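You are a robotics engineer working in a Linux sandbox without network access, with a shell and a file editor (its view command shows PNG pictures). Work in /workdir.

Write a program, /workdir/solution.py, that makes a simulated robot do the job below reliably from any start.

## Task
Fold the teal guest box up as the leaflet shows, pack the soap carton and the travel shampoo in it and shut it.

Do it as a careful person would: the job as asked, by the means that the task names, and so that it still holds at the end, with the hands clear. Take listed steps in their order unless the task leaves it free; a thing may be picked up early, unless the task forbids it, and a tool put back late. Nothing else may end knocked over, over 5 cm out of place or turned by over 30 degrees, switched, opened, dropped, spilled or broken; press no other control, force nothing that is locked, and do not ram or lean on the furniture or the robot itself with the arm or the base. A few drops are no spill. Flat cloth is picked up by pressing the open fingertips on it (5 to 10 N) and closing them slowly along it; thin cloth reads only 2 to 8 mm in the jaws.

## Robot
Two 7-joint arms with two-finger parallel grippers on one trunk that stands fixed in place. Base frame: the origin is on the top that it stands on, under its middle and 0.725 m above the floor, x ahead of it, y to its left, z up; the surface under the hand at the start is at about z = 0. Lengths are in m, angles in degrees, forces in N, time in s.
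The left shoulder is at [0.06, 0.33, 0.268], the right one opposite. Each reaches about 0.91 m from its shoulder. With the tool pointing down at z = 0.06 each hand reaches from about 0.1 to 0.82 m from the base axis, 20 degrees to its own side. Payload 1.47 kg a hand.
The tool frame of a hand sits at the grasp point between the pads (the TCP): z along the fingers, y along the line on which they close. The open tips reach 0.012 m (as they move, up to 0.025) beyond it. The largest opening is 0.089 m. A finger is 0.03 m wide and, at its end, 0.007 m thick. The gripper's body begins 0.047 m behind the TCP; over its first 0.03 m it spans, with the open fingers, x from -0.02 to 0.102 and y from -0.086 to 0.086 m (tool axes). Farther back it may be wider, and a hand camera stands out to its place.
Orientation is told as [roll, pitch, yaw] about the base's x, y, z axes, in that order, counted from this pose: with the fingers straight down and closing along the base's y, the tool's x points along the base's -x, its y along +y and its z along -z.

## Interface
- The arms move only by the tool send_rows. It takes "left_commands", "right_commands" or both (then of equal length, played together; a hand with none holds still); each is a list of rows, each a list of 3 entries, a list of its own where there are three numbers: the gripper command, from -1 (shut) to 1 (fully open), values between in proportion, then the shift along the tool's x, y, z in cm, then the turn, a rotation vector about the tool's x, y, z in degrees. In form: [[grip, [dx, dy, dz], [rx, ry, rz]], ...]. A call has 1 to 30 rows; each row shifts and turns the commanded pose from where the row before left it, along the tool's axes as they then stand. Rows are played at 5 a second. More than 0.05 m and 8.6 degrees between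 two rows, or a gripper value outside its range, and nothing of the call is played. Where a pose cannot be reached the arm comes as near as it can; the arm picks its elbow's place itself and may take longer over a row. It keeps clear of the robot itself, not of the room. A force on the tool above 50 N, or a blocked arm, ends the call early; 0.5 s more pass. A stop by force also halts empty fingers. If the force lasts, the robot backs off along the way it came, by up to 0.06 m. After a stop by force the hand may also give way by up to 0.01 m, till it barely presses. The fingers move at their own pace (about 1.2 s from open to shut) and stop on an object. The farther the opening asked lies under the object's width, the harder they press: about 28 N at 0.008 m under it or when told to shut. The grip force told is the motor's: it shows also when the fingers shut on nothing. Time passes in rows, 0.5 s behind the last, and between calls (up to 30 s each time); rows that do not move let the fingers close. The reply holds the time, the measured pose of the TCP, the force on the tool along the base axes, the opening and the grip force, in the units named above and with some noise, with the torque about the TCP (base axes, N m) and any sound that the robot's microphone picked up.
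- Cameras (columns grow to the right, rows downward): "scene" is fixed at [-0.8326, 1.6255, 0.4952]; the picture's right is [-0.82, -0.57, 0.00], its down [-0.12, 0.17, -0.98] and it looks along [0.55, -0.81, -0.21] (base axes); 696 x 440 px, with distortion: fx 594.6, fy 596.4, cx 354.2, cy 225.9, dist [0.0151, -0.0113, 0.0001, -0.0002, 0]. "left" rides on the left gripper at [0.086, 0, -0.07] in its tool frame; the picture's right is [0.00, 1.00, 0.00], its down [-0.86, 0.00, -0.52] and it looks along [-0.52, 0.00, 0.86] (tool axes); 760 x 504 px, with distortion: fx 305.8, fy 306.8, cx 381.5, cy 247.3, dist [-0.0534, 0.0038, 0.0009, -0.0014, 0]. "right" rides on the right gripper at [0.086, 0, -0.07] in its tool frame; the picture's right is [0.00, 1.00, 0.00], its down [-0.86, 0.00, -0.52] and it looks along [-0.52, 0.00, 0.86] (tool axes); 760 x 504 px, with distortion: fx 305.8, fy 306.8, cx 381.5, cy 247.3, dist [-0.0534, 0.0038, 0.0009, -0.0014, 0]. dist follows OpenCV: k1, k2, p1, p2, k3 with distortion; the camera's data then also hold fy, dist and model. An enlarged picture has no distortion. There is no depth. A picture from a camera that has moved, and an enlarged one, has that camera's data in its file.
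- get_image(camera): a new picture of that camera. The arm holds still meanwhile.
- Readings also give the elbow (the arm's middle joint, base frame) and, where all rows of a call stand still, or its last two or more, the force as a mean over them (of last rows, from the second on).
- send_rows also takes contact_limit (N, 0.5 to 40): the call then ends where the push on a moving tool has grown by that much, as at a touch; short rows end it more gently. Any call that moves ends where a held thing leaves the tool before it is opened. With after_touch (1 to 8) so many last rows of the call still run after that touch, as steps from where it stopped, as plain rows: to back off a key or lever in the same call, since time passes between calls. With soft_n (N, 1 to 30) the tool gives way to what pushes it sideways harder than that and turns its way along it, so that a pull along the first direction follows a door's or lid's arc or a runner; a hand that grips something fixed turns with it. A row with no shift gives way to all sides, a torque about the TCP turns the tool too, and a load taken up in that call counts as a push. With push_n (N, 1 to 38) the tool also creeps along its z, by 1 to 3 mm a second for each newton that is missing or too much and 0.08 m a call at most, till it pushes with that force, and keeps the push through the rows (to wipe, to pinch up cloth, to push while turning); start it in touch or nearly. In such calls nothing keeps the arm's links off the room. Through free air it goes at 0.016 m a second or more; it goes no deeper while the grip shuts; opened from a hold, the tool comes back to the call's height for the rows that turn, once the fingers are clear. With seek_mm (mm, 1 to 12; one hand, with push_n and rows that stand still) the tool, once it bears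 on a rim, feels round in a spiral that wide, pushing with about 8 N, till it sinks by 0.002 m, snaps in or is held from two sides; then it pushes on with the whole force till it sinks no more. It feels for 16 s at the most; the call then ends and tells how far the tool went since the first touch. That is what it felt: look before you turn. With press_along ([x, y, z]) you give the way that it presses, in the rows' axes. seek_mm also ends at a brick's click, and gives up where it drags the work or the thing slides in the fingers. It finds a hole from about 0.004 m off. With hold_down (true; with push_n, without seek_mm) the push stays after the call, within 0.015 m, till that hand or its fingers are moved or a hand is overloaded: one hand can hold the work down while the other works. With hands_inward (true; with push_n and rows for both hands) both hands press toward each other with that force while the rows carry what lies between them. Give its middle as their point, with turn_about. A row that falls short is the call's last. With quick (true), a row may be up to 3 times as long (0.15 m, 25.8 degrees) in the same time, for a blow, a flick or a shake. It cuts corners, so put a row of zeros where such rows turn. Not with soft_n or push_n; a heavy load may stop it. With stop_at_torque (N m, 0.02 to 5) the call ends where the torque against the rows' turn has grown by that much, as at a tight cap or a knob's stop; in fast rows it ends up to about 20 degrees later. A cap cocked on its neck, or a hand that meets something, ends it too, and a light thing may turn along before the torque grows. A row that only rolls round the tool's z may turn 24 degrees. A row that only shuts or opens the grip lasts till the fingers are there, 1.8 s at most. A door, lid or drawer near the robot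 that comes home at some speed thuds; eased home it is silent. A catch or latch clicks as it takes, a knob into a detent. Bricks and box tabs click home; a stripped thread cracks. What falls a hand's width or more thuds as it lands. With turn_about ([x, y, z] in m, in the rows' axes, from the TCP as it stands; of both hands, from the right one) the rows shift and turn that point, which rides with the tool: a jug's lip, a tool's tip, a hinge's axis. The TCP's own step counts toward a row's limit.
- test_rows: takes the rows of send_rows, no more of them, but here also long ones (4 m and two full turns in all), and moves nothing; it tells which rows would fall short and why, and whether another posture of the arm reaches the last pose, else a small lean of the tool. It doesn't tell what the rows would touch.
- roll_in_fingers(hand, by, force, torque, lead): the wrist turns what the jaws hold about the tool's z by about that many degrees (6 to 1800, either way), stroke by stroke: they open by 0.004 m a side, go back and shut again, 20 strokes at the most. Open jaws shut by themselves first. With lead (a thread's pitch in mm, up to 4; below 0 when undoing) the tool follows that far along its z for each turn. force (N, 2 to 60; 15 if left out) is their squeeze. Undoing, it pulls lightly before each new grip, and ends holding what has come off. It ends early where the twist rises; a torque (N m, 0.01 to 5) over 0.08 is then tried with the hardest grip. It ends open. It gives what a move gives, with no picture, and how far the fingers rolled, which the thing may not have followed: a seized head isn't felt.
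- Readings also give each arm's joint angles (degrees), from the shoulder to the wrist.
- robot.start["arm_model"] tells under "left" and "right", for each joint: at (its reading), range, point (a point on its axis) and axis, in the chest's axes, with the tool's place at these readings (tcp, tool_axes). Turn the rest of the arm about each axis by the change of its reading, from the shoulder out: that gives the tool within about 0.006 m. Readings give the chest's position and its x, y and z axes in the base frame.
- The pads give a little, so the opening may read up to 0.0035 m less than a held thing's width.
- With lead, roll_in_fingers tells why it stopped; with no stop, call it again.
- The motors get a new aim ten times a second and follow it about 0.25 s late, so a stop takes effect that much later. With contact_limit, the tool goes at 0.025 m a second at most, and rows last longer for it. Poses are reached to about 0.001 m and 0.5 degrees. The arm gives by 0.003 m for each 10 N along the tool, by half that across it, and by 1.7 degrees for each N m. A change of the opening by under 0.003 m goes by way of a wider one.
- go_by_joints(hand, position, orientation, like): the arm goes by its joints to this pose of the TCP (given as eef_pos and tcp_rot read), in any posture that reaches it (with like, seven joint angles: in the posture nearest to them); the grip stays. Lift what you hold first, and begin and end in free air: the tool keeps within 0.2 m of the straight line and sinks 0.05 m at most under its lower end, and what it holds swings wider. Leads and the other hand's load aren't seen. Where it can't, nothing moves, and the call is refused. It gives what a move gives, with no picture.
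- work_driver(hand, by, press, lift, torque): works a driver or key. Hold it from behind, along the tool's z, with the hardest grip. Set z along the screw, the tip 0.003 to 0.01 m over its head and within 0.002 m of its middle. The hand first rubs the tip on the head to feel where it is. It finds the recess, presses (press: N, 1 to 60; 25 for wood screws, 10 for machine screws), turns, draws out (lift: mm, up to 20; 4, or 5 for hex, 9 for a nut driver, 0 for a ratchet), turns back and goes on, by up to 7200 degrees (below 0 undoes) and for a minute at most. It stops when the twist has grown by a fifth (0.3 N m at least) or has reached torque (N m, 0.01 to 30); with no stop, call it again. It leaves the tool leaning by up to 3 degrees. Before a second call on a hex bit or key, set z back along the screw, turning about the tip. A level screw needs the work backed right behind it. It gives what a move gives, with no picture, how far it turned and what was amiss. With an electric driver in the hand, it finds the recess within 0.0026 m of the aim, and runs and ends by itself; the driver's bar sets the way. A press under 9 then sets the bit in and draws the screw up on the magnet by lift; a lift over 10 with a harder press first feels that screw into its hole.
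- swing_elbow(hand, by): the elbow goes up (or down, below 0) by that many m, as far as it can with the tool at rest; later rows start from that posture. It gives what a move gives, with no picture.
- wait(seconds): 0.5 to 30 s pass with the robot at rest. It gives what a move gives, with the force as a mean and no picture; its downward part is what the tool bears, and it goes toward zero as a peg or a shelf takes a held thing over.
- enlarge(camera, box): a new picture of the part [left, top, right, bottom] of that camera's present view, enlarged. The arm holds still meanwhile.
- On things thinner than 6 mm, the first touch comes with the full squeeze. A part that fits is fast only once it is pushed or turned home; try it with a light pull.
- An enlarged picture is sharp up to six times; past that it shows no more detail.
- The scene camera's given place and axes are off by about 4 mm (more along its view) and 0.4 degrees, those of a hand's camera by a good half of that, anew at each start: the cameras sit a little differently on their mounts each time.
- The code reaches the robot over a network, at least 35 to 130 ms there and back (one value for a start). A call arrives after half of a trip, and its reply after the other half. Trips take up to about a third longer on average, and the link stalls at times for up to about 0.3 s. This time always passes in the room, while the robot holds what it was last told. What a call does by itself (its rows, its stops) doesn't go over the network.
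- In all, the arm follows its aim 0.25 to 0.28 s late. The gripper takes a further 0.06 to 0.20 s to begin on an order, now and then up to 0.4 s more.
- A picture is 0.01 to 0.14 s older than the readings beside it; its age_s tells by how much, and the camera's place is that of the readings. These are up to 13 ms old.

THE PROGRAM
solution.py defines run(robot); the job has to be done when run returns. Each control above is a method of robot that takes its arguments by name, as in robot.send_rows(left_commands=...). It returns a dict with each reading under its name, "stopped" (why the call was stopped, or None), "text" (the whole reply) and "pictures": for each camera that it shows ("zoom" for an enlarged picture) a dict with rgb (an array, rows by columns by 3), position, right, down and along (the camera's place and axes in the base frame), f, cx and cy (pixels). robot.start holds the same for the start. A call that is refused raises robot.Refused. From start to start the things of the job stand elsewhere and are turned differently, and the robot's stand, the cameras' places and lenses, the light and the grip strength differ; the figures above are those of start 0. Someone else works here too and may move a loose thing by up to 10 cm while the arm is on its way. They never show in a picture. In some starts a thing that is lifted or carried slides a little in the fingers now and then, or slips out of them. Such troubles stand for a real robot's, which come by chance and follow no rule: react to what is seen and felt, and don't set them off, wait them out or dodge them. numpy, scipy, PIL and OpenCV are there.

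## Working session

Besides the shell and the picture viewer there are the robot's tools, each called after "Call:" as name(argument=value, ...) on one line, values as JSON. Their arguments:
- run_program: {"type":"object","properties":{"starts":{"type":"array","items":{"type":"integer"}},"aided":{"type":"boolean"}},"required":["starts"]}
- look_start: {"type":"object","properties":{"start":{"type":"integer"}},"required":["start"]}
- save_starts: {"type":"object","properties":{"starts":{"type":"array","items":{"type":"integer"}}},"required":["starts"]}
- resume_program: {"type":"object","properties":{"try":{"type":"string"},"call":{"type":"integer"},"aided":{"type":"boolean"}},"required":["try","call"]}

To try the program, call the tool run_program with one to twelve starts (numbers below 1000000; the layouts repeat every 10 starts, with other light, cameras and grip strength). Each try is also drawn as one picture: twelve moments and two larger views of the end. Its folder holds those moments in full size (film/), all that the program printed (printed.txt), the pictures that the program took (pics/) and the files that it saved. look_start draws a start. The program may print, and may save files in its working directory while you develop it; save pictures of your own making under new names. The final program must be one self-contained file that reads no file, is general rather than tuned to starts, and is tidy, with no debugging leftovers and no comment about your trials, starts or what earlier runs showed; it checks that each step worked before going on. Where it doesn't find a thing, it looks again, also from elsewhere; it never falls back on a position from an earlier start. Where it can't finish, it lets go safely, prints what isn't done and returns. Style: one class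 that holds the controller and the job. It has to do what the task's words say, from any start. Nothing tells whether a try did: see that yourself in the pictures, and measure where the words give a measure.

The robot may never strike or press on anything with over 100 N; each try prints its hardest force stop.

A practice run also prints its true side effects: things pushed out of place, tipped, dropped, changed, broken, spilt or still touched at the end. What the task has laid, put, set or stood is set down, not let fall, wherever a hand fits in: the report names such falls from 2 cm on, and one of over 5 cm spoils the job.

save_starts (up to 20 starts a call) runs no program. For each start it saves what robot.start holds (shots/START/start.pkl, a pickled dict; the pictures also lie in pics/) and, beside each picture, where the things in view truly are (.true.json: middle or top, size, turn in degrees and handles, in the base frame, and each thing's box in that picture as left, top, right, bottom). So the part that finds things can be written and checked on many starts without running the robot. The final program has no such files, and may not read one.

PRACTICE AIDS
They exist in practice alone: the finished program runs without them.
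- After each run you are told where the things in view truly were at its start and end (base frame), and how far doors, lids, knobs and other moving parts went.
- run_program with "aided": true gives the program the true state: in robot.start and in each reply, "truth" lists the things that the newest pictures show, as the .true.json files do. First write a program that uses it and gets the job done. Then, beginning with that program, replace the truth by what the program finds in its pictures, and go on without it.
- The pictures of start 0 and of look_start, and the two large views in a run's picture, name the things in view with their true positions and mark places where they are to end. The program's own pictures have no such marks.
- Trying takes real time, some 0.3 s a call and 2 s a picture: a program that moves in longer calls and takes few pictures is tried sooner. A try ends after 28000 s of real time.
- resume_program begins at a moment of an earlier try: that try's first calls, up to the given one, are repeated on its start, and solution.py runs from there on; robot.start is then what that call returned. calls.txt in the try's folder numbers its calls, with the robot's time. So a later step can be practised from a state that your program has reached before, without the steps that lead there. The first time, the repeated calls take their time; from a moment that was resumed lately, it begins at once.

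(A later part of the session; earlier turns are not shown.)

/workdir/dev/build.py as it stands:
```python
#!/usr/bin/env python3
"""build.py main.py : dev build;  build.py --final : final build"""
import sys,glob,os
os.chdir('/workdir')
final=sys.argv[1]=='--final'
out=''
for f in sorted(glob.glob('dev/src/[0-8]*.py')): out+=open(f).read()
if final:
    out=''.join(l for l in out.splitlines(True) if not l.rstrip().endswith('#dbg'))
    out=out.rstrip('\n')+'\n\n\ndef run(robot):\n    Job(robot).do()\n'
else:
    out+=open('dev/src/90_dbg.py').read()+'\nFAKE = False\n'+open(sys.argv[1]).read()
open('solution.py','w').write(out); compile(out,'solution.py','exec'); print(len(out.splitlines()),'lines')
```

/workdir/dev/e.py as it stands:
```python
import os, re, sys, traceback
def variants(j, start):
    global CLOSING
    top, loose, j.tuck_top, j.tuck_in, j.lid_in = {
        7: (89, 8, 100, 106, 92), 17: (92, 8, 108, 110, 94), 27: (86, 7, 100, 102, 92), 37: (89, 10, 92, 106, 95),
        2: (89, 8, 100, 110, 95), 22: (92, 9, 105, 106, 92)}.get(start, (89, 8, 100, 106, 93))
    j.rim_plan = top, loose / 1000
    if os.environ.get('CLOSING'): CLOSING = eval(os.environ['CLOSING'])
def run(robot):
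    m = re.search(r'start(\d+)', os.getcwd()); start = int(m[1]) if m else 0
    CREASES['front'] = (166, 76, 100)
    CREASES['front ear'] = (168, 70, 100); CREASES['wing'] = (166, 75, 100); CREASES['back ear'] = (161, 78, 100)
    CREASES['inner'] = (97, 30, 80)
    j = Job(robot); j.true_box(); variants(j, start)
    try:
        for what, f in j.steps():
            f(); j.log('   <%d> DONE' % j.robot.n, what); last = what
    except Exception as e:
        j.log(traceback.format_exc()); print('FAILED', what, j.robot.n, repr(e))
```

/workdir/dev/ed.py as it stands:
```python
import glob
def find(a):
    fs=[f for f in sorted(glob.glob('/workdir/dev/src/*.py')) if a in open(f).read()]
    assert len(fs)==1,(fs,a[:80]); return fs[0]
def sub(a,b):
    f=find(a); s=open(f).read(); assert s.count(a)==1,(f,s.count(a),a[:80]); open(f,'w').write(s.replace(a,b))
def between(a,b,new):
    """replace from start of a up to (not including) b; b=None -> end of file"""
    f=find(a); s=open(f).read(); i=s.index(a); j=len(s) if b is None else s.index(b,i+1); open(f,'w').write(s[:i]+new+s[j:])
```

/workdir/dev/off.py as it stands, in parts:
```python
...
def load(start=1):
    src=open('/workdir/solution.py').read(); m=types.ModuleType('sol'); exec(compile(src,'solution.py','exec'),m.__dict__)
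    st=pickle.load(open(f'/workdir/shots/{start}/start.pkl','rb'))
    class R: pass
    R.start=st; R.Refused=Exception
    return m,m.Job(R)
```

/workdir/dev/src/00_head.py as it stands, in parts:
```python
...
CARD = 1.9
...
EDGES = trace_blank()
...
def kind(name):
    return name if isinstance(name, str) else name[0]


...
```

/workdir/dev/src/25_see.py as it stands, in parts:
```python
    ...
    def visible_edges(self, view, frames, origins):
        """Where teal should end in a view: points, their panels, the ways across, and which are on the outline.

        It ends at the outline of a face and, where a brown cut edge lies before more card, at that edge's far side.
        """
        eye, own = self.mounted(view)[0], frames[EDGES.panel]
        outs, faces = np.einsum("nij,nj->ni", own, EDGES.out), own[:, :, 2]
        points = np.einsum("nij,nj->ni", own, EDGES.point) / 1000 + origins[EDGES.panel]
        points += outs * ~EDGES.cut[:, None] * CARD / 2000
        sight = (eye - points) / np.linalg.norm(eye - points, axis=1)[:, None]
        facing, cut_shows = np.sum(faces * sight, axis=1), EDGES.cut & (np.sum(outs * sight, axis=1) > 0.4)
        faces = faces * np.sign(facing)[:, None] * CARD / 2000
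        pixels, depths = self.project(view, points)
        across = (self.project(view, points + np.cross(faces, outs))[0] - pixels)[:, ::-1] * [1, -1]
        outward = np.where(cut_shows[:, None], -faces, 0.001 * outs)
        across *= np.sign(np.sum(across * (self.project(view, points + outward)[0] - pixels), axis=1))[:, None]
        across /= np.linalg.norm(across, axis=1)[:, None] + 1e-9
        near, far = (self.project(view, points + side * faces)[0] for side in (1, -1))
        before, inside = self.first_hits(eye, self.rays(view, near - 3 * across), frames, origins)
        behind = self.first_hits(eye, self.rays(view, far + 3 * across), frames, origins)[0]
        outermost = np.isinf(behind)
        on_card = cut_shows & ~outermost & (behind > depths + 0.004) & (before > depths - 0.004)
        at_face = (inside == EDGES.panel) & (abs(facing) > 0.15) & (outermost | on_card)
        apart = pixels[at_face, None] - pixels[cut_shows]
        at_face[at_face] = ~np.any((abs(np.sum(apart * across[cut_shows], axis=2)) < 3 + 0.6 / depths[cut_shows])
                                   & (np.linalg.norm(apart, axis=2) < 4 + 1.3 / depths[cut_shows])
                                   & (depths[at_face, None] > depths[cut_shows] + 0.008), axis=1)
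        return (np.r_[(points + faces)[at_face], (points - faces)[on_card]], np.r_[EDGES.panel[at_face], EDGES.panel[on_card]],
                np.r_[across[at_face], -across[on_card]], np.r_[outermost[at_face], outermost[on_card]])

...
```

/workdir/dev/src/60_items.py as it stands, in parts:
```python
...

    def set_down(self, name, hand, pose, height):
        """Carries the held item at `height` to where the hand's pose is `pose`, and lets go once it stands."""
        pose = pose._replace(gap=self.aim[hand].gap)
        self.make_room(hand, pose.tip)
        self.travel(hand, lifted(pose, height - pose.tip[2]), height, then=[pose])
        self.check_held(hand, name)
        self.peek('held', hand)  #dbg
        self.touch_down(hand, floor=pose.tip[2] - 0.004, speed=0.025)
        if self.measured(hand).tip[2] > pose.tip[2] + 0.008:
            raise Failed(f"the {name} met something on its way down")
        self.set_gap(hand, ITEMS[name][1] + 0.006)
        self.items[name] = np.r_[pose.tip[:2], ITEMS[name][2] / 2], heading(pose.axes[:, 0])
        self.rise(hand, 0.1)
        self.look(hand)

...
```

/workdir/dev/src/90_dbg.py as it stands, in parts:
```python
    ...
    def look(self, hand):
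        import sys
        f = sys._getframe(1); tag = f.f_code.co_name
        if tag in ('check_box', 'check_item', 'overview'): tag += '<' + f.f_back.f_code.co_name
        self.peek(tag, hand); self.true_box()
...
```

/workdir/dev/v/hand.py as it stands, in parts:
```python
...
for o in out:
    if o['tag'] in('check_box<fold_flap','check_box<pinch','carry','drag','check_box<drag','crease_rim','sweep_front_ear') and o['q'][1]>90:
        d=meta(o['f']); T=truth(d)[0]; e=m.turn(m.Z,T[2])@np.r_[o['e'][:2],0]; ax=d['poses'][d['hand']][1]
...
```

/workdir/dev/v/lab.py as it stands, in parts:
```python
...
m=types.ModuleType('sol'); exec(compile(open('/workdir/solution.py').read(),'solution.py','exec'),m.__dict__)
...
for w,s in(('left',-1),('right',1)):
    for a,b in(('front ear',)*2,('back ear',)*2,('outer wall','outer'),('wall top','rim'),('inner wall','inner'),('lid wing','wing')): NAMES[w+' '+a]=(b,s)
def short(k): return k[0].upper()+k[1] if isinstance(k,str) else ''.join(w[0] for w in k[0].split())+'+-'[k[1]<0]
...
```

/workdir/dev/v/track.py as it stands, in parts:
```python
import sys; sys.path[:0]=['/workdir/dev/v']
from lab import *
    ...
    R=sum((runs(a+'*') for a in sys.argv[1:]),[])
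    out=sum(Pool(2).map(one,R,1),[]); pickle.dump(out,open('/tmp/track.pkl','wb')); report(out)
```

```bash
cd /workdir/dev; python3 - <<'EOF'
from ed import *
sub("        points += outs * ~EDGES.cut[:, None] * CARD / 2000\n","        points += outs * np.select([EDGES.cut, points[:, 2] < 0.003], [0.0, -0.0008], 0.0005)[:, None]\n")
EOF
python3 build.py dev/e.py; python3 v/track.py 040 039| cut -c1-130 | grep -v "^ *$" | grep  "^lock\|shut_lid\|overv\|crease_lid\|set_down"; cat > v/bad.py <<'EOF'
import sys; sys.path[:0]=['/workdir/dev/v']
from lab import *
out=pickle.load(open('/tmp/track.pkl','rb')); th=float(sys.argv[1]); fa=float(sys.argv[2])
for o in out:
    if not o['boxseen'] or o['tag'].startswith('check_item'): continue
    big={short(k):(round(a),round(b)) for k,(a,b) in o['fe'].items() if abs(a)>fa and not(o['tag']=='fold_flap' and m.kind(k)=='front ear')}
    if abs(o['e'][:2]).max()>th or abs(o['e'][2])>th/2 or big or (o['q'][0]<0.5 and o['tag'] not in('held','set_down')):
        print(o['f'].split('/')[-3].replace('_start','/')+':'+o['f'][-3:],o['tag'][:16],f"{o['q'][0]:.2f} {o['q'][1]}",o['e'],f"mv{o['moved']:.0f}",str(big).replace("'",'').replace(' ',''))
EOF
python3 v/bad.py 3.5 10
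```

```text
1652 lines
set_down                 n= 63 mean [0. 0. 0.] p90 [1.3 1.5 0.5] max [4.2 2.  0.7] share 0.65/0.00 n 45/0 t=0.08
lock_side                n= 24 mean [-0.2  1.5  0. ] p90 [23.2  3.8  2.6] max [38.   4.9  6.9] share 0.62/0.19 n 35/10 t=0.15
lock_walls               n=  9 mean [-1.   0.2 -0.1] p90 [1.3 1.3 0.5] max [1.6 1.8 0.7] share 0.79/0.74 n 78/74 t=0.08
overview<crease_lid_flap n= 19 mean [ 0.1  0.2 -0.1] p90 [1.2 2.7 0.6] max [1.4 2.9 0.7] share 0.89/0.81 n 97/67 t=0.10
crease_lid_flaps         n=  9 mean [-0.1  0.3 -0.2] p90 [1.2 1.5 0.5] max [1.4 1.8 0.5] share 0.98/0.96 n 56/55 t=0.15
check_box<shut_lid       n=  9 mean [ 0.2  0.7 -0.2] p90 [1.3 1.4 0.5] max [1.7 1.7 0.5] share 0.91/0.89 n 62/61 t=0.09
shut_lid                 n= 32 mean [-0.2  0.4 -0.1] p90 [1.3 2.  0.4] max [ 9.2 63.8 12.9] share 0.95/0.12 n 76/4 t=0.13
overview<shut_lid        n=  5 mean [ 0.2 -0.2  0.4] p90 [589.8 767.2 160.6] max [ 627.3 1077.1  176. ] share 0.67/0.00 n 14/0 t=0
040/1:305 fold_flap 0.91 58 [ 0.8  0.4 -0.1] mv0 {i-:(12,12)}
040/17:244 lock_side 0.85 45 [ 0.2  3.3 -0.5] mv1 {r+:(12,12),i+:(-12,-12)}
040/17:264 lock_side 0.56 35 [ 0.1 -0.1  0.5] mv1 {r+:(-10,-10)}
040/17:392 shut_lid 0.94 76 [-1.1  0.4 -0.3] mv19 {Tu:(57,96)}
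040/2:239 fold_flap 0.91 67 [-1.5  2.  -0.5] mv1 {i+:(12,12)}
040/2:297 fold_flap 0.87 59 [ 1.5  2.2 -0. ] mv1 {i-:(10,10)}
040/2:409 set_down 0.89 54 [-4.2  1.2 -0.1] mv0 {}
040/2:458 check_box<pinch 0.00 0 [-0.1  3.1  0.3] mv0 {}
040/3:228 fold_flap 0.90 55 [-1.8 -0.6 -0.8] mv1 {i+:(12,12)}
040/37:196 fold_flap 0.89 66 [-0.3  1.9 -0.1] mv0 {i-:(13,13)}
040/37:241 lock_side 0.84 41 [0.6 4.  0.8] mv1 {}
040/37:388 shut_lid 0.76 22 [1.2 1.1 0.3] mv26 {Tu:(85,102)}
040/4:245 fold_flap 0.93 69 [-0.3  1.2  0.1] mv1 {i+:(12,12)}
040/4:344 lock_side 0.58 54 [-1.2  2.4  0.2] mv3 {r+:(53,53),i+:(-63,-63)}
040/4:359 lock_side 0.22 13 [38.  -1.4  0.5] mv1 {r+:(79,79),o+:(50,53)}
040/4:366 check_box<pinch 0.26 16 [ -2.7 -11.7   6.8] mv9 {Ba:(42,46)}
040/4:371 check_box<pinch 0.61 77 [ 1.9 -2.  -0.4] mv9 {r+:(-22,-22),o+:(13,13),i+:(-41,-41)}
040/4:392 lock_side 0.19 10 [25.1  4.2  1. ] mv5 {r+:(74,74),o+:(26,27)}
040/4:407 lock_side 0.21 11 [25.8  1.6  3.4] mv1 {r+:(74,74),o+:(29,29)}
040/4:414 check_box<pinch 0.24 12 [ -0.6 -13.8   8. ] mv8 {Ba:(42,47)}
040/4:420 check_box<pinch 0.29 46 [11.2  4.8  0.4] mv35 {be+:(27,27),r+:(14,14),o+:(42,42),i+:(-35,-35)}
040/7:265 lock_side 0.86 44 [-0.5  0.9 -0.3] mv1 {r+:(12,12),i+:(-11,-11)}
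040/7:422 shut_lid 0.81 71 [-0.5  0.7 -0.4] mv22 {Tu:(50,93)}
040/9:283 lock_side 0.34 27 [-15.4   4.9  -3.5] mv4 {r+:(55,53),o+:(-20,-25),i+:(-61,-63)}
040/9:299 lock_side 0.21 14 [18.9  3.2  6.9] mv3 {r+:(72,72),o+:(23,27)}
040/9:308 check_box<pinch 0.24 16 [-4.   8.7  6.1] mv7 {Ba:(43,45),o+:(12,12)}
040/9:314 check_box<pinch 0.33 39 [10.6  4.7  0. ] mv36 {be+:(26,28),o+:(43,42),i+:(-31,-32)}
040/9:321 check_box<pinch 0.79 72 [-1.9 -0.4 -0.5] mv26 {o+:(-15,-19),i+:(39,37)}
039/1:170 fold_flap 0.95 69 [-0.6  1.3 -0.4] mv1 {i+:(12,12)}
039/1:180 half 0.27 20 [-62.3   5.2  -3.3] mv2 {r+:(-51,-51),o+:(-46,-46),i+:(40,39)}
039/1:232 fold_flap 0.91 59 [0.9 1.1 0.7] mv1 {i-:(13,13)}
039/1:244 half 0.33 22 [52.3  7.8  4.4] mv12 {i-:(-26,-24),o-:(-29,-29)}
039/1:248 crease_rim 0.85 126 [-0.7  0.1  0.2] mv8 {r-:(41,47),i-:(-37,-33)}
039/1:271 rising 0.38 25 [-7.5 -0.5 -0.6] mv1 {o+:(-11,-16)}
039/1:276 closing 0.22 19 [-44.9   3.6   0.3] mv3 {r+:(-13,-10),o+:(-53,-61),i+:(-14,-14)}
039/1:278 closing 0.18 11 [-52.    4.7  -1.1] mv3 {r+:(-20,-20),o+:(-65,-62),i+:(-36,-36)}
039/1:280 closing 0.30 12 [-58.5 -10.3  10. ] mv2 {r+:(-33,-33),o+:(-63,-63),i+:(-51,-51)}
039/1:282 closing 0.03 1 [-58.3  -4.    3.8] mv2 {r+:(-37,-37),o+:(-64,-64),i+:(-63,-63)}
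039/1:284 closing 0.14 5 [-52.2  -5.3   1.7] mv1 {r+:(-39,-39),o+:(-66,-64),i+:(-64,-64)}
039/1:286 nearly 0.17 6 [-60.2  -4.8   2.3] mv2 {r+:(-32,-31),o+:(-64,-64),i+:(-78,-77)}
039/1:290 opened 0.95 21 [ 0.3  1.  -0.5] mv1 {r+:(13,13),i+:(-12,-12)}
039/1:292 holding 0.22 8 [-52.5   0.1  -1.5] mv1 {r+:(-29,-29),o+:(-66,-64),i+:(-88,-88)}
039/1:303 rising 0.67 39 [1.9 1.9 1.4] mv2 {i-:(-65,-65),i+:(-11,-11),o-:(17,20)}
039/1:308 closing 0.21 20 [31.6  7.4  4.7] mv1 {r+:(11,11),i-:(-70,-70),i+:(-11,-11),o-:(12,10)}
039/1:310 closing 0.35 30 [13.8  0.3  0.5] mv1 {r+:(11,11),i-:(-20,-21),i+:(-11,-11)}
039/1:312 closing 0.38 26 [14.9 -0.1  0.4] mv1 {r+:(11,11),i-:(-22,-21),i+:(-11,-11)}
039/1:316 closing 0.74 25 [ 1.3 -0.2  0.2] mv1 {r+:(12,11),i-:(-21,-21),i+:(-10,-11)}
039/11:190 half 0.33 23 [-46.9  11.7  -6.3] mv15 {o+:(-19,-19),i+:(-34,-32)}
039/11:194 crease_rim 0.89 135 [ 0.5 -1.  -0.1] mv7 {r+:(42,47),i+:(-40,-38)}
039/11:270 half 0.31 21 [48.2 12.9  6.3] mv13 {i-:(-30,-29),o-:(-24,-24)}
039/11:274 crease_rim 0.80 93 [-0.9 -0.5  0.2] mv7 {r-:(47,47),i-:(-36,-36)}
039/11:295 rising 0.54 48 [-1.8 -0.4 -0.7] mv1 {o+:(13,17),i+:(-60,-60)}
039/11:300 closing 0.27 26 [-33.2   6.8  -4.7] mv1 {i+:(-69,-69)}
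039/11:302 closing 0.53 40 [-3.8  0.  -0.8] mv2 {be+:(14,12),i+:(-11,-18)}
039/11:308 closing 0.92 34 [-1.1 -2.   0.5] mv2 {i+:(-16,-18)}
039/11:318 opened 0.75 24 [ 0.5 -2.3  0.2] mv2 {be+:(11,8)}
039/12:066 fold_flap 0.09 11 [  0.  -42.7  -1.8] mv17 {Fr:(45,91)}
039/12:199 fold_flap 0.96 68 [-0.2 -0.1  0.2] mv1 {i+:(12,12)}
039/12:210 half 0.32 23 [-60.8   5.9  -3.1] mv3 {r+:(-48,-48),o+:(-47,-47),i+:(38,36)}
039/12:274 half 0.30 22 [59.9 13.9  6.7] mv2 {r-:(-49,-50),i-:(37,35),o-:(-47,-47)}
039/12:306 closing 0.23 21 [-44.4   3.9   0.4] mv1 {r+:(-13,-9),o+:(-54,-62),i+:(-14,-15)}
039/12:308 closing 0.16 9 [-54.3   1.1   2.3] mv2 {r+:(-26,-26),o+:(-65,-64),i+:(-30,-30)}
039/12:310 closing 0.19 8 [-57.6  -3.8   4.3] mv2 {r+:(-40,-40),o+:(-64,-64),i+:(-44,-43)}
039/12:312 closing 0.21 9 [-54.1  -2.4   0.5] mv1 {r+:(-44,-44),o+:(-67,-64),i+:(-53,-52)}
039/12:314 closing 0.26 10 [-54.4  -1.1  -0.1] mv1 {r+:(-46,-46),o+:(-67,-64),i+:(-55,-55)}
039/12:316 nearly 0.32 12 [-52.    2.5  -2.6] mv2 {r+:(-33,-33),o+:(-68,-64),i+:(-75,-75)}
039/12:333 rising 0.38 29 [10.6  0.2  1. ] mv0 {o-:(-13,-16)}
039/12:338 closing 0.18 18 [47.6  2.8  2.5] mv1 {r-:(-12,-11),i-:(-12,-16),o-:(-56,-61)}
039/12:340 closing 0.33 15 [60.5  1.9  1.9] mv1 {r-:(-28,-28),i-:(-27,-27),o-:(-66,-64)}
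039/12:342 closing 0.39 11 [58.2 -0.8  0.9] mv0 {r-:(-37,-38),i-:(-43,-43),o-:(-67,-64)}
039/12:344 closing 0.24 8 [60.5 -9.6 -5.4] mv0 {r-:(-41,-42),i-:(-54,-55),o-:(-66,-64)}
039/12:346 closing 0.29 9 [52.4 -0.4  0.6] mv0 {r-:(-42,-42),i-:(-59,-59),o-:(-66,-64)}
039/12:348 nearly 0.33 10 [55.8 -0.1  0.3] mv2 {r-:(-34,-34),i-:(-77,-77),o-:(-66,-64)}
039/12:353 opened 0.74 14 [-0.9  0.2 -0.3] mv0 {r-:(12,12),i-:(-11,-11)}
039/12:355 holding 0.53 9 [49.1  2.8  3. ] mv1 {r-:(-31,-32),i-:(-82,-86),o-:(-63,-64)}
039/12:482 overview<crease_ 0.91 67 [1.1 0.9 0.1] mv0 {Tu:(12,2)}
039/12:507 overview<shut_li 0.75 59 [ 1.3 -1.3  0.4] mv34 {Tu:(17,75)}
039/17:151 half 0.27 18 [-43.3  20.3  -9.1] mv12 {o+:(-12,-12),i+:(-42,-41)}
039/17:155 crease_rim 0.88 138 [ 1.1 -0.3  0.1] mv7 {r+:(41,47),i+:(-40,-37)}
039/17:210 half 0.28 19 [40.  22.9  9.9] mv13 {i-:(-39,-38),o-:(-12,-12)}
039/17:214 crease_rim 0.86 137 [-2.8 -1.4 -0.1] mv10 {r-:(42,47),i-:(-40,-37)}
039/2:158 fold_flap 0.92 69 [-1.5  1.7 -0.2] mv0 {i+:(12,12)}
039/2:168 half 0.26 19 [-52.5  10.6  -5. ] mv1 {r+:(-141,-141),o+:(-23,-22),i+:(103,104)}
039/2:172 crease_rim 0.87 147 [-0.8  1.   0.4] mv2 {r+:(-44,-41),i+:(43,47)}
039/2:219 fold_flap 0.86 55 [1.2 2.4 0.2] mv1 {i-:(12,12)}
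039/2:231 half 0.31 22 [50.8 20.6  9.1] mv0 {r-:(-128,-128),i-:(86,87),o-:(-20,-20)}
039/2:235 crease_rim 0.84 133 [-0.1  0.4  0.6] mv1 {r-:(-41,-39),i-:(40,42)}
039/2:256 rising 0.49 40 [-11.5   1.5  -0.4] mv1 {o+:(-16,-19)}
039/2:261 closing 0.11 10 [32.8 72.2 38.8] mv1 {o+:(-73,-73),i+:(-25,-25)}
039/2:263 closing 0.19 11 [-70.3  -0.9   3.1] mv1 {o+:(-74,-74),i+:(-56,-56)}
039/2:265 closing 0.32 19 [-72.1  -1.7   0.4] mv1 {r+:(-11,-12),o+:(-77,-75),i+:(-74,-75)}
039/2:267 closing 0.36 16 [-71.6  -0.7  -0.1] mv1 {r+:(-11,-12),o+:(-77,-75),i+:(-87,-88)}
039/2:269 closing 0.32 14 [-73.3  -4.3   1.8] mv1 {r+:(-11,-13),o+:(-79,-75),i+:(-90,-91)}
039/2:271 nearly 0.40 19 [-70.3   0.6  -0.6] mv3 {o+:(-78,-74),i+:(-112,-114)}
039/2:288 rising 0.51 52 [11.4  2.2  1.3] mv1 {o-:(-15,-19)}
039/2:293 closing 0.25 20 [47.3  9.4  5.4] mv2 {be-:(-11,-11),r-:(-85,-83),i-:(58,59),o-:(-57,-60)}
039/2:295 closing 0.35 23 [65.4  1.4  1.3] mv1 {be-:(-67,-68),r-:(-83,-83),fe-:(-60,-60),i-:(59,59),o-:(-68,-66)}
039/2:297 closing 0.34 22 [65.2  3.   1.7] mv2 {be-:(-70,-70),r-:(-83,-83),fe-:(-63,-63),i-:(58,58),o-:(-67,-66)}
039/2:299 closing 0.37 23 [65.   1.9  1.5] mv2 {be-:(-70,-70),r-:(-82,-83),fe-:(-64,-64),i-:(57,57),o-:(-68,-66)}
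039/2:301 closing 0.11 5 [35.1  0.8  0.6] mv1 {be-:(-16,-30),r-:(-67,-83),fe-:(-15,-28),i-:(49,61),o-:(-51,-61)}
039/2:303 nearly 0.14 6 [39.9  2.   1.2] mv1 {be-:(-15,-19),r-:(-71,-83),fe-:(-13,-17),i-:(47,56),o-:(-48,-56)}
039/2:307 opened 0.20 9 [38.4  0.1  0.6] mv1 {be-:(-15,-18),r-:(-71,-83),fe-:(-13,-15),i-:(48,57),o-:(-51,-57)}
039/2:309 low pinch 0.12 4 [30.2  1.1  0.5] mv1 {be-:(-13,-18),r-:(-62,-83),fe-:(-12,-16),i-:(43,56),o-:(-43,-57)}
039/2:311 opened 0.20 9 [38.9  0.3  0.7] mv1 {be-:(-13,-16),r-:(-71,-83),fe-:(-11,-13),i-:(50,59),o-:(-53,-58)}
039/2:317 opened 0.06 3 [29.9  1.   0.5] mv1 {r-:(-40,-77),i-:(29,56),o-:(-37,-60)}
039/22:170 half 0.30 21 [-52.2   8.1  -5.2] mv1 {r+:(-124,-124),o+:(-18,-18),i+:(80,81)}
039/22:174 crease_rim 0.87 144 [-0.  -0.3 -0.3] mv1 {r+:(-36,-33),i+:(34,38)}
039/22:261 half 0.26 19 [45.5 11.6  5.8] mv5 {i-:(-34,-32),o-:(-20,-20)}
039/22:265 crease_rim 0.78 120 [-3.6 -0.  -0.5] mv8 {r-:(42,47),i-:(-40,-38)}
039/22:284 rising 0.42 42 [-15.    1.1  -1.4] mv2 {be+:(11,1),o+:(-21,-20)}
039/22:289 closing 0.20 21 [-45.7   3.6   0.5] mv4 {o+:(-54,-71),i+:(-17,-21)}
039/22:291 closing 0.41 25 [-69.4  -0.6  -0.6] mv4 {o+:(-73,-73),i+:(-48,-49)}
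039/22:293 closing 0.37 23 [-72.9  -0.5  -0.4] mv4 {r+:(-22,-22),o+:(-76,-74),i+:(-65,-65)}
039/22:295 closing 0.43 23 [-73.4  -0.   -0.6] mv4 {r+:(-22,-22),o+:(-77,-74),i+:(-82,-82)}
039/22:297 closing 0.46 18 [-60.6   1.1  -1.5] mv3 {r+:(-20,-22),o+:(-73,-74),i+:(-78,-83)}
039/22:299 nearly 0.42 19 [-71.3  -1.   -0.7] mv4 {o+:(-77,-74),i+:(-101,-102)}
039/27:156 half 0.26 19 [-60.4  16.2  -7.4] mv1 {r+:(-45,-45),o+:(-47,-47),i+:(38,35)}
039/27:216 half 0.28 21 [61.7 13.1  6.1] mv2 {r-:(-43,-44),i-:(36,34),o-:(-48,-48)}
039/27:249 closing 0.32 20 [-52.5   4.5  -2.4] mv1 {r+:(-11,-8),o+:(-53,-65),i+:(-11,-13)}
039/27:251 closing 0.16 8 [-56.9  -0.9   3.3] mv1 {r+:(-21,-22),o+:(-64,-64),i+:(-29,-30)}
039/27:253 closing 0.17 7 [-60.9  -8.7   9.4] mv0 {r+:(-30,-30),o+:(-65,-65),i+:(-52,-52)}
039/27:255 closing 0.12 4 [-53.9  -7.8   9. ] mv1 {r+:(-38,-40),o+:(-62,-65),i+:(-52,-55)}
039/27:257 closing 0.25 10 [-56.6  -3.5   1.3] mv1 {r+:(-46,-45),o+:(-67,-65),i+:(-54,-54)}
039/27:259 nearly 0.17 7 [-57.2  -5.6   2.4] mv1 {r+:(-27,-26),o+:(-66,-65),i+:(-85,-85)}
039/27:263 opened 0.24 9 [-61.7 -19.9  16.2] mv1 {r+:(-28,-29),o+:(-65,-65),i+:(-84,-86)}
039/27:266 holding 0.31 8 [-50.5   2.3  -2.6] mv1 {r+:(-28,-31),o+:(-63,-66),i+:(-79,-84)}
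039/27:273 rising 0.36 24 [ 6.5  4.6 -0. ] mv1 {}
039/27:278 closing 0.27 24 [46.   6.3  3.3] mv1 {r-:(-10,-11),o-:(-59,-66)}
039/27:280 closing 0.51 27 [63.5  1.7  0.8] mv0 {r-:(-28,-28),i-:(-29,-29),o-:(-70,-67)}
039/27:282 closing 0.25 9 [56.6 -1.3 -0.6] mv1 {r-:(-37,-37),i-:(-43,-43),o-:(-70,-67)}
039/27:284 closing 0.43 13 [55.5  1.7  1.4] mv1 {r-:(-39,-40),i-:(-58,-59),o-:(-70,-67)}
039/27:286 closing 0.44 16 [53.   2.8  2. ] mv0 {r-:(-40,-40),i-:(-59,-59),o-:(-70,-66)}
039/27:288 nearly 0.48 14 [54.9  0.6  0.9] mv1 {r-:(-31,-31),i-:(-77,-77),o-:(-67,-66)}
039/27:292 opened 0.29 9 [57.9 -4.7 -2.5] mv0 {r-:(-29,-28),i-:(-87,-86),o-:(-67,-66)}
039/27:294 holding 0.40 14 [53.7  2.9  2. ] mv0 {r-:(-29,-29),i-:(-87,-87),o-:(-70,-66)}
039/27:299 set_up_walls 0.60 35 [-0.5  4.6  0.1] mv1 {r-:(13,13),i-:(-12,-12)}
039/27:312 set_up_walls 0.79 81 [-0.7  0.9  0.2] mv0 {r-:(-11,-11),i-:(11,11)}
039/27:416 shut_lid 0.12 5 [ 9.2 63.8 12.9] mv57 {Li:(27,57)}
039/27:437 overview<shut_li 0.00 0 [-236.5 1077.1 -137.7] mv194 {}
039/37:159 half 0.30 23 [-62.2   7.3  -3.6] mv3 {r+:(-51,-50),o+:(-44,-44),i+:(30,31)}
039/37:218 half 0.27 21 [57.9 16.8  7.3] mv2 {r-:(-50,-50),i-:(33,30),o-:(-44,-44)}
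039/37:244 rising 0.38 22 [-10.1   1.9  -0.2] mv1 {o+:(-14,-17)}
039/37:249 closing 0.18 17 [-45.6   1.1   0.8] mv2 {r+:(-12,-10),o+:(-52,-61),i+:(-15,-15)}
039/37:251 closing 0.34 17 [-54.2   2.3   0.4] mv2 {r+:(-21,-24),o+:(-65,-63),i+:(-30,-33)}
039/37:253 closing 0.28 11 [-58.1  -6.1   8.1] mv2 {r+:(-29,-29),o+:(-64,-64),i+:(-54,-54)}
039/37:255 closing 0.12 4 [-56.   -8.8   9.5] mv2 {r+:(-30,-30),o+:(-66,-64),i+:(-70,-70)}
039/37:257 closing 0.10 3 [-58.  -16.1  11.6] mv2 {r+:(-31,-31),o+:(-64,-64),i+:(-72,-72)}
039/37:259 nearly 0.54 15 [-51.7   2.3  -2.3] mv1 {r+:(-29,-31),o+:(-64,-65),i+:(-75,-79)}
039/37:263 opened 0.22 8 [-60.1 -17.4  14. ] mv1 {r+:(-27,-28),o+:(-65,-65),i+:(-86,-87)}
039/37:265 holding 0.33 9 [-52.    2.   -2.5] mv1 {r+:(-27,-29),o+:(-64,-65),i+:(-82,-87)}
039/37:272 rising 0.31 18 [9.7 2.5 1.4] mv1 {i+:(-11,-15),o-:(-15,-16)}
039/37:277 closing 0.21 21 [47.5  8.6  6.1] mv1 {o-:(-58,-63)}
039/37:280 closing 0.14 6 [ 66.4 -11.9 -11.7] mv1 {r+:(15,15),r-:(-27,-26),i-:(-31,-29),i+:(-15,-15),o-:(-65,-65)}
039/37:282 closing 0.26 7 [ 44.2  -6.9 -11.7] mv1 {r+:(13,15),r-:(-32,-35),i-:(-41,-45),i+:(-13,-15),o-:(-56,-64)}
039/37:284 closing 0.36 10 [53.8  0.4  1.4] mv1 {r+:(15,15),r-:(-36,-37),i-:(-58,-59),i+:(-15,-15),o-:(-66,-64)}
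039/37:286 closing 0.18 5 [58.3 -4.9 -2.5] mv1 {r+:(15,15),r-:(-37,-36),i-:(-63,-63),i+:(-15,-15),o-:(-65,-64)}
039/37:288 nearly 0.47 8 [50.6  3.3  3.2] mv2 {r+:(14,15),r-:(-30,-32),i-:(-74,-78),i+:(-14,-15),o-:(-64,-64)}
039/37:292 opened 0.35 6 [53.1 -0.4  0.5] mv1 {r+:(14,15),r-:(-24,-27),i-:(-83,-88),i+:(-14,-15),o-:(-62,-64)}
039/37:294 holding 0.50 9 [49.7  5.1  4.2] mv1 {r+:(14,15),r-:(-28,-28),i-:(-85,-88),i+:(-14,-15),o-:(-64,-64)}
039/37:313 set_up_walls 0.75 63 [1.2 1.2 0.7] mv1 {r+:(-12,-12),r-:(-12,-12),i-:(12,12),i+:(12,12)}
039/37:418 shut_lid 0.40 6 [-2.6 11.7 -3.1] mv36 {}
039/37:438 overview<shut_li 0.70 14 [627.3  12.4   5.1] mv28 {}
039/4:273 half 0.24 14 [-45.    9.4  -5.8] mv15 {o+:(-18,-18),i+:(-31,-31)}
039/4:277 crease_rim 0.88 130 [ 0.9  0.8 -0.3] mv9 {r+:(42,47),i+:(-41,-38)}
039/4:323 fold_flap 0.94 60 [0.4 1.6 0.5] mv1 {i-:(12,12)}
039/4:336 half 0.35 25 [60.3 13.8  6.8] mv2 {r-:(-52,-52),i-:(40,39),o-:(-45,-46)}
039/6:182 fold_flap 0.95 60 [-0.4  1.8  0.1] mv1 {i+:(12,12)}
039/6:194 half 0.24 14 [-62.9   3.1  -2.3] mv2 {r+:(-51,-51),o+:(-46,-46),i+:(38,38)}
039/6:270 fold_flap 0.89 66 [1.3 1.6 0.6] mv2 {i-:(10,10)}
039/6:280 half 0.31 22 [58.5 16.2  7.2] mv1 {r-:(-51,-51),i-:(42,40),o-:(-45,-45)}
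039/6:306 rising 0.51 25 [5.1 1.  0.6] mv2 {o-:(-12,-19)}
039/6:311 closing 0.21 19 [48.9  4.6  1.8] mv2 {i-:(-14,-13),o-:(-57,-67)}
039/6:313 closing 0.42 24 [67.4  1.9 -0.3] mv3 {r-:(-26,-25),i-:(-30,-29),o-:(-70,-67)}
039/6:315 closing 0.23 10 [62.8 -3.8 -2.6] mv3 {r-:(-33,-32),i-:(-49,-48),o-:(-66,-67)}
039/6:317 closing 0.12 5 [61.9 -4.2 -4.4] mv3 {r-:(-42,-41),i-:(-55,-54),o-:(-66,-67)}
039/6:319 closing 0.37 18 [58.1  2.8  2.1] mv3 {r-:(-47,-47),i-:(-52,-52),o-:(-70,-67)}
039/6:321 nearly 0.30 15 [59.   0.5  0.4] mv4 {r-:(-33,-33),i-:(-75,-75),o-:(-69,-67)}
039/6:337 rising 0.32 22 [-8.9  3.9 -1.4] mv4 {o+:(-13,-16)}
039/6:342 closing 0.12 10 [-45.3   0.7  -1. ] mv4 {r+:(-12,-9),o+:(-54,-64),i+:(-14,-14)}
039/6:344 closing 0.22 10 [-65.    1.5   1.7] mv4 {r+:(-30,-28),o+:(-64,-64),i+:(-29,-27)}
039/6:346 closing 0.08 3 [-60.2  -0.4   1.6] mv4 {r+:(-37,-37),o+:(-66,-65),i+:(-43,-44)}
039/6:348 closing 0.21 6 [-56.1  -5.8   0.7] mv4 {r+:(-41,-41),o+:(-67,-65),i+:(-56,-56)}
039/6:350 closing 0.08 2 [-58.8  -6.5   1.1] mv4 {r+:(-42,-42),o+:(-65,-65),i+:(-59,-60)}
039/6:352 nearly 0.16 4 [-54.7  -5.1  -0.1] mv4 {r+:(-32,-32),o+:(-66,-65),i+:(-77,-77)}
039/6:357 opened 0.72 13 [-0.2  1.5  0.4] mv4 {r+:(11,11),i+:(-10,-10)}
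039/6:359 holding 0.05 1 [-57.6  -6.    0.2] mv3 {r+:(-30,-30),o+:(-64,-65),i+:(-87,-87)}
039/6:364 set_up_walls 0.61 33 [-0.4  3.1 -0.1] mv4 {r+:(10,10)}
039/6:484 overview<crease_ 0.92 69 [0.3 2.9 0. ] mv1 {Tu:(11,1)}
039/6:510 overview<shut_li 0.67 64 [ 0.2 -0.2  0.4] mv35 {Tu:(31,73)}
039/7:166 half 0.35 25 [-60.8  11.4  -5.7] mv2 {r+:(-49,-49),o+:(-45,-45),i+:(36,36)}
039/7:230 half 0.31 23 [60.  13.9  5.5] mv2 {r-:(-51,-51),i-:(33,33),o-:(-44,-44)}
039/7:264 closing 0.21 19 [-45.1  -1.4  -0.9] mv1 {r+:(-13,-10),o+:(-52,-65),i+:(-15,-15)}
039/7:266 closing 0.38 22 [-65.   -2.6   1. ] mv1 {r+:(-15,-15),o+:(-68,-66),i+:(-42,-42)}
039/7:268 closing 0.29 15 [-60.7   0.3   0.2] mv1 {r+:(-12,-12),o+:(-69,-66),i+:(-70,-70)}
039/7:270 closing 0.26 11 [-59.   -0.6   1.7] mv1 {r+:(-13,-13),o+:(-68,-66),i+:(-83,-82)}
039/7:272 closing 0.21 8 [-58.8  -5.8   3.5] mv1 {r+:(-12,-13),o+:(-66,-66),i+:(-88,-88)}
039/7:274 nearly 0.17 6 [-63.4  -9.5   8.4] mv1 {r+:(-15,-16),o+:(-68,-67),i+:(-94,-95)}
039/7:278 opened 0.13 5 [-63.2 -14.9  11.1] mv2 {r+:(-18,-19),o+:(-67,-66),i+:(-83,-84)}
039/7:280 low pinch 0.42 14 [-54.9   1.8  -2.5] mv2 {r+:(-23,-23),o+:(-70,-67),i+:(-92,-92)}
039/7:282 opened 0.25 8 [-56.7 -12.   12.7] mv2 {r+:(-22,-23),o+:(-62,-66),i+:(-75,-79)}
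039/7:288 opened 0.27 8 [-61.   -8.9   5. ] mv2 {r+:(-27,-29),o+:(-68,-66),i+:(-83,-85)}
039/7:290 holding 0.34 14 [-56.5   1.7  -2.4] mv3 {r+:(-29,-29),o+:(-69,-67),i+:(-86,-86)}
039/7:298 rising 0.45 29 [6.1 3.3 1.4] mv3 {r+:(13,14),i+:(-14,-14),o-:(-13,-18)}
039/7:303 closing 0.19 14 [40.1  1.3  1. ] mv3 {i-:(-12,-14),o-:(-51,-67)}
039/7:305 closing 0.37 18 [66.2 -2.2 -0.9] mv3 {be-:(-10,-10),r+:(14,14),r-:(-30,-28),i-:(-28,-26),i+:(-15,-15),o-:(-68,-68)}
039/7:308 closing 0.21 7 [62.  -3.3 -1.2] mv2 {r+:(14,14),r-:(-35,-36),i-:(-44,-45),i+:(-14,-14),o-:(-69,-68)}
039/7:310 closing 0.27 8 [59.9 -2.3 -1. ] mv2 {r+:(14,14),r-:(-37,-37),i-:(-56,-56),i+:(-14,-14),o-:(-68,-66)}
039/7:312 closing 0.35 11 [56.5 -0.3  0.4] mv2 {r+:(14,14),r-:(-34,-33),i-:(-66,-65),i+:(-14,-14),o-:(-71,-67)}
039/7:316 nearly 0.86 12 [-1.3 -0.7 -0.7] mv2 {r+:(15,14),r-:(14,14),i-:(-13,-13),i+:(-13,-14)}
039/7:320 opened 0.81 17 [52.2  6.   4.5] mv2 {r+:(13,14),r-:(-29,-31),i-:(-80,-85),i+:(-14,-14),o-:(-67,-67)}
039/7:322 holding 0.47 9 [49.6  3.5  2.9] mv2 {r+:(13,14),r-:(-29,-31),i-:(-81,-86),i+:(-14,-14),o-:(-66,-67)}
039/7:327 set_up_walls 0.72 43 [-0.8  1.3 -0.2] mv2 {r+:(15,14),r-:(12,12),i-:(-11,-11),i+:(-12,-13)}
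039/7:342 set_up_walls 0.78 80 [0.1 0.8 0.1] mv0 {r+:(-12,-12),i+:(11,12)}
039/7:454 shut_lid 0.67 4 [ 0.5  2.2 -2. ] mv36 {}
039/7:475 overview<shut_li 0.06 2 [-533.6 -302.3  176. ] mv101 {}
```

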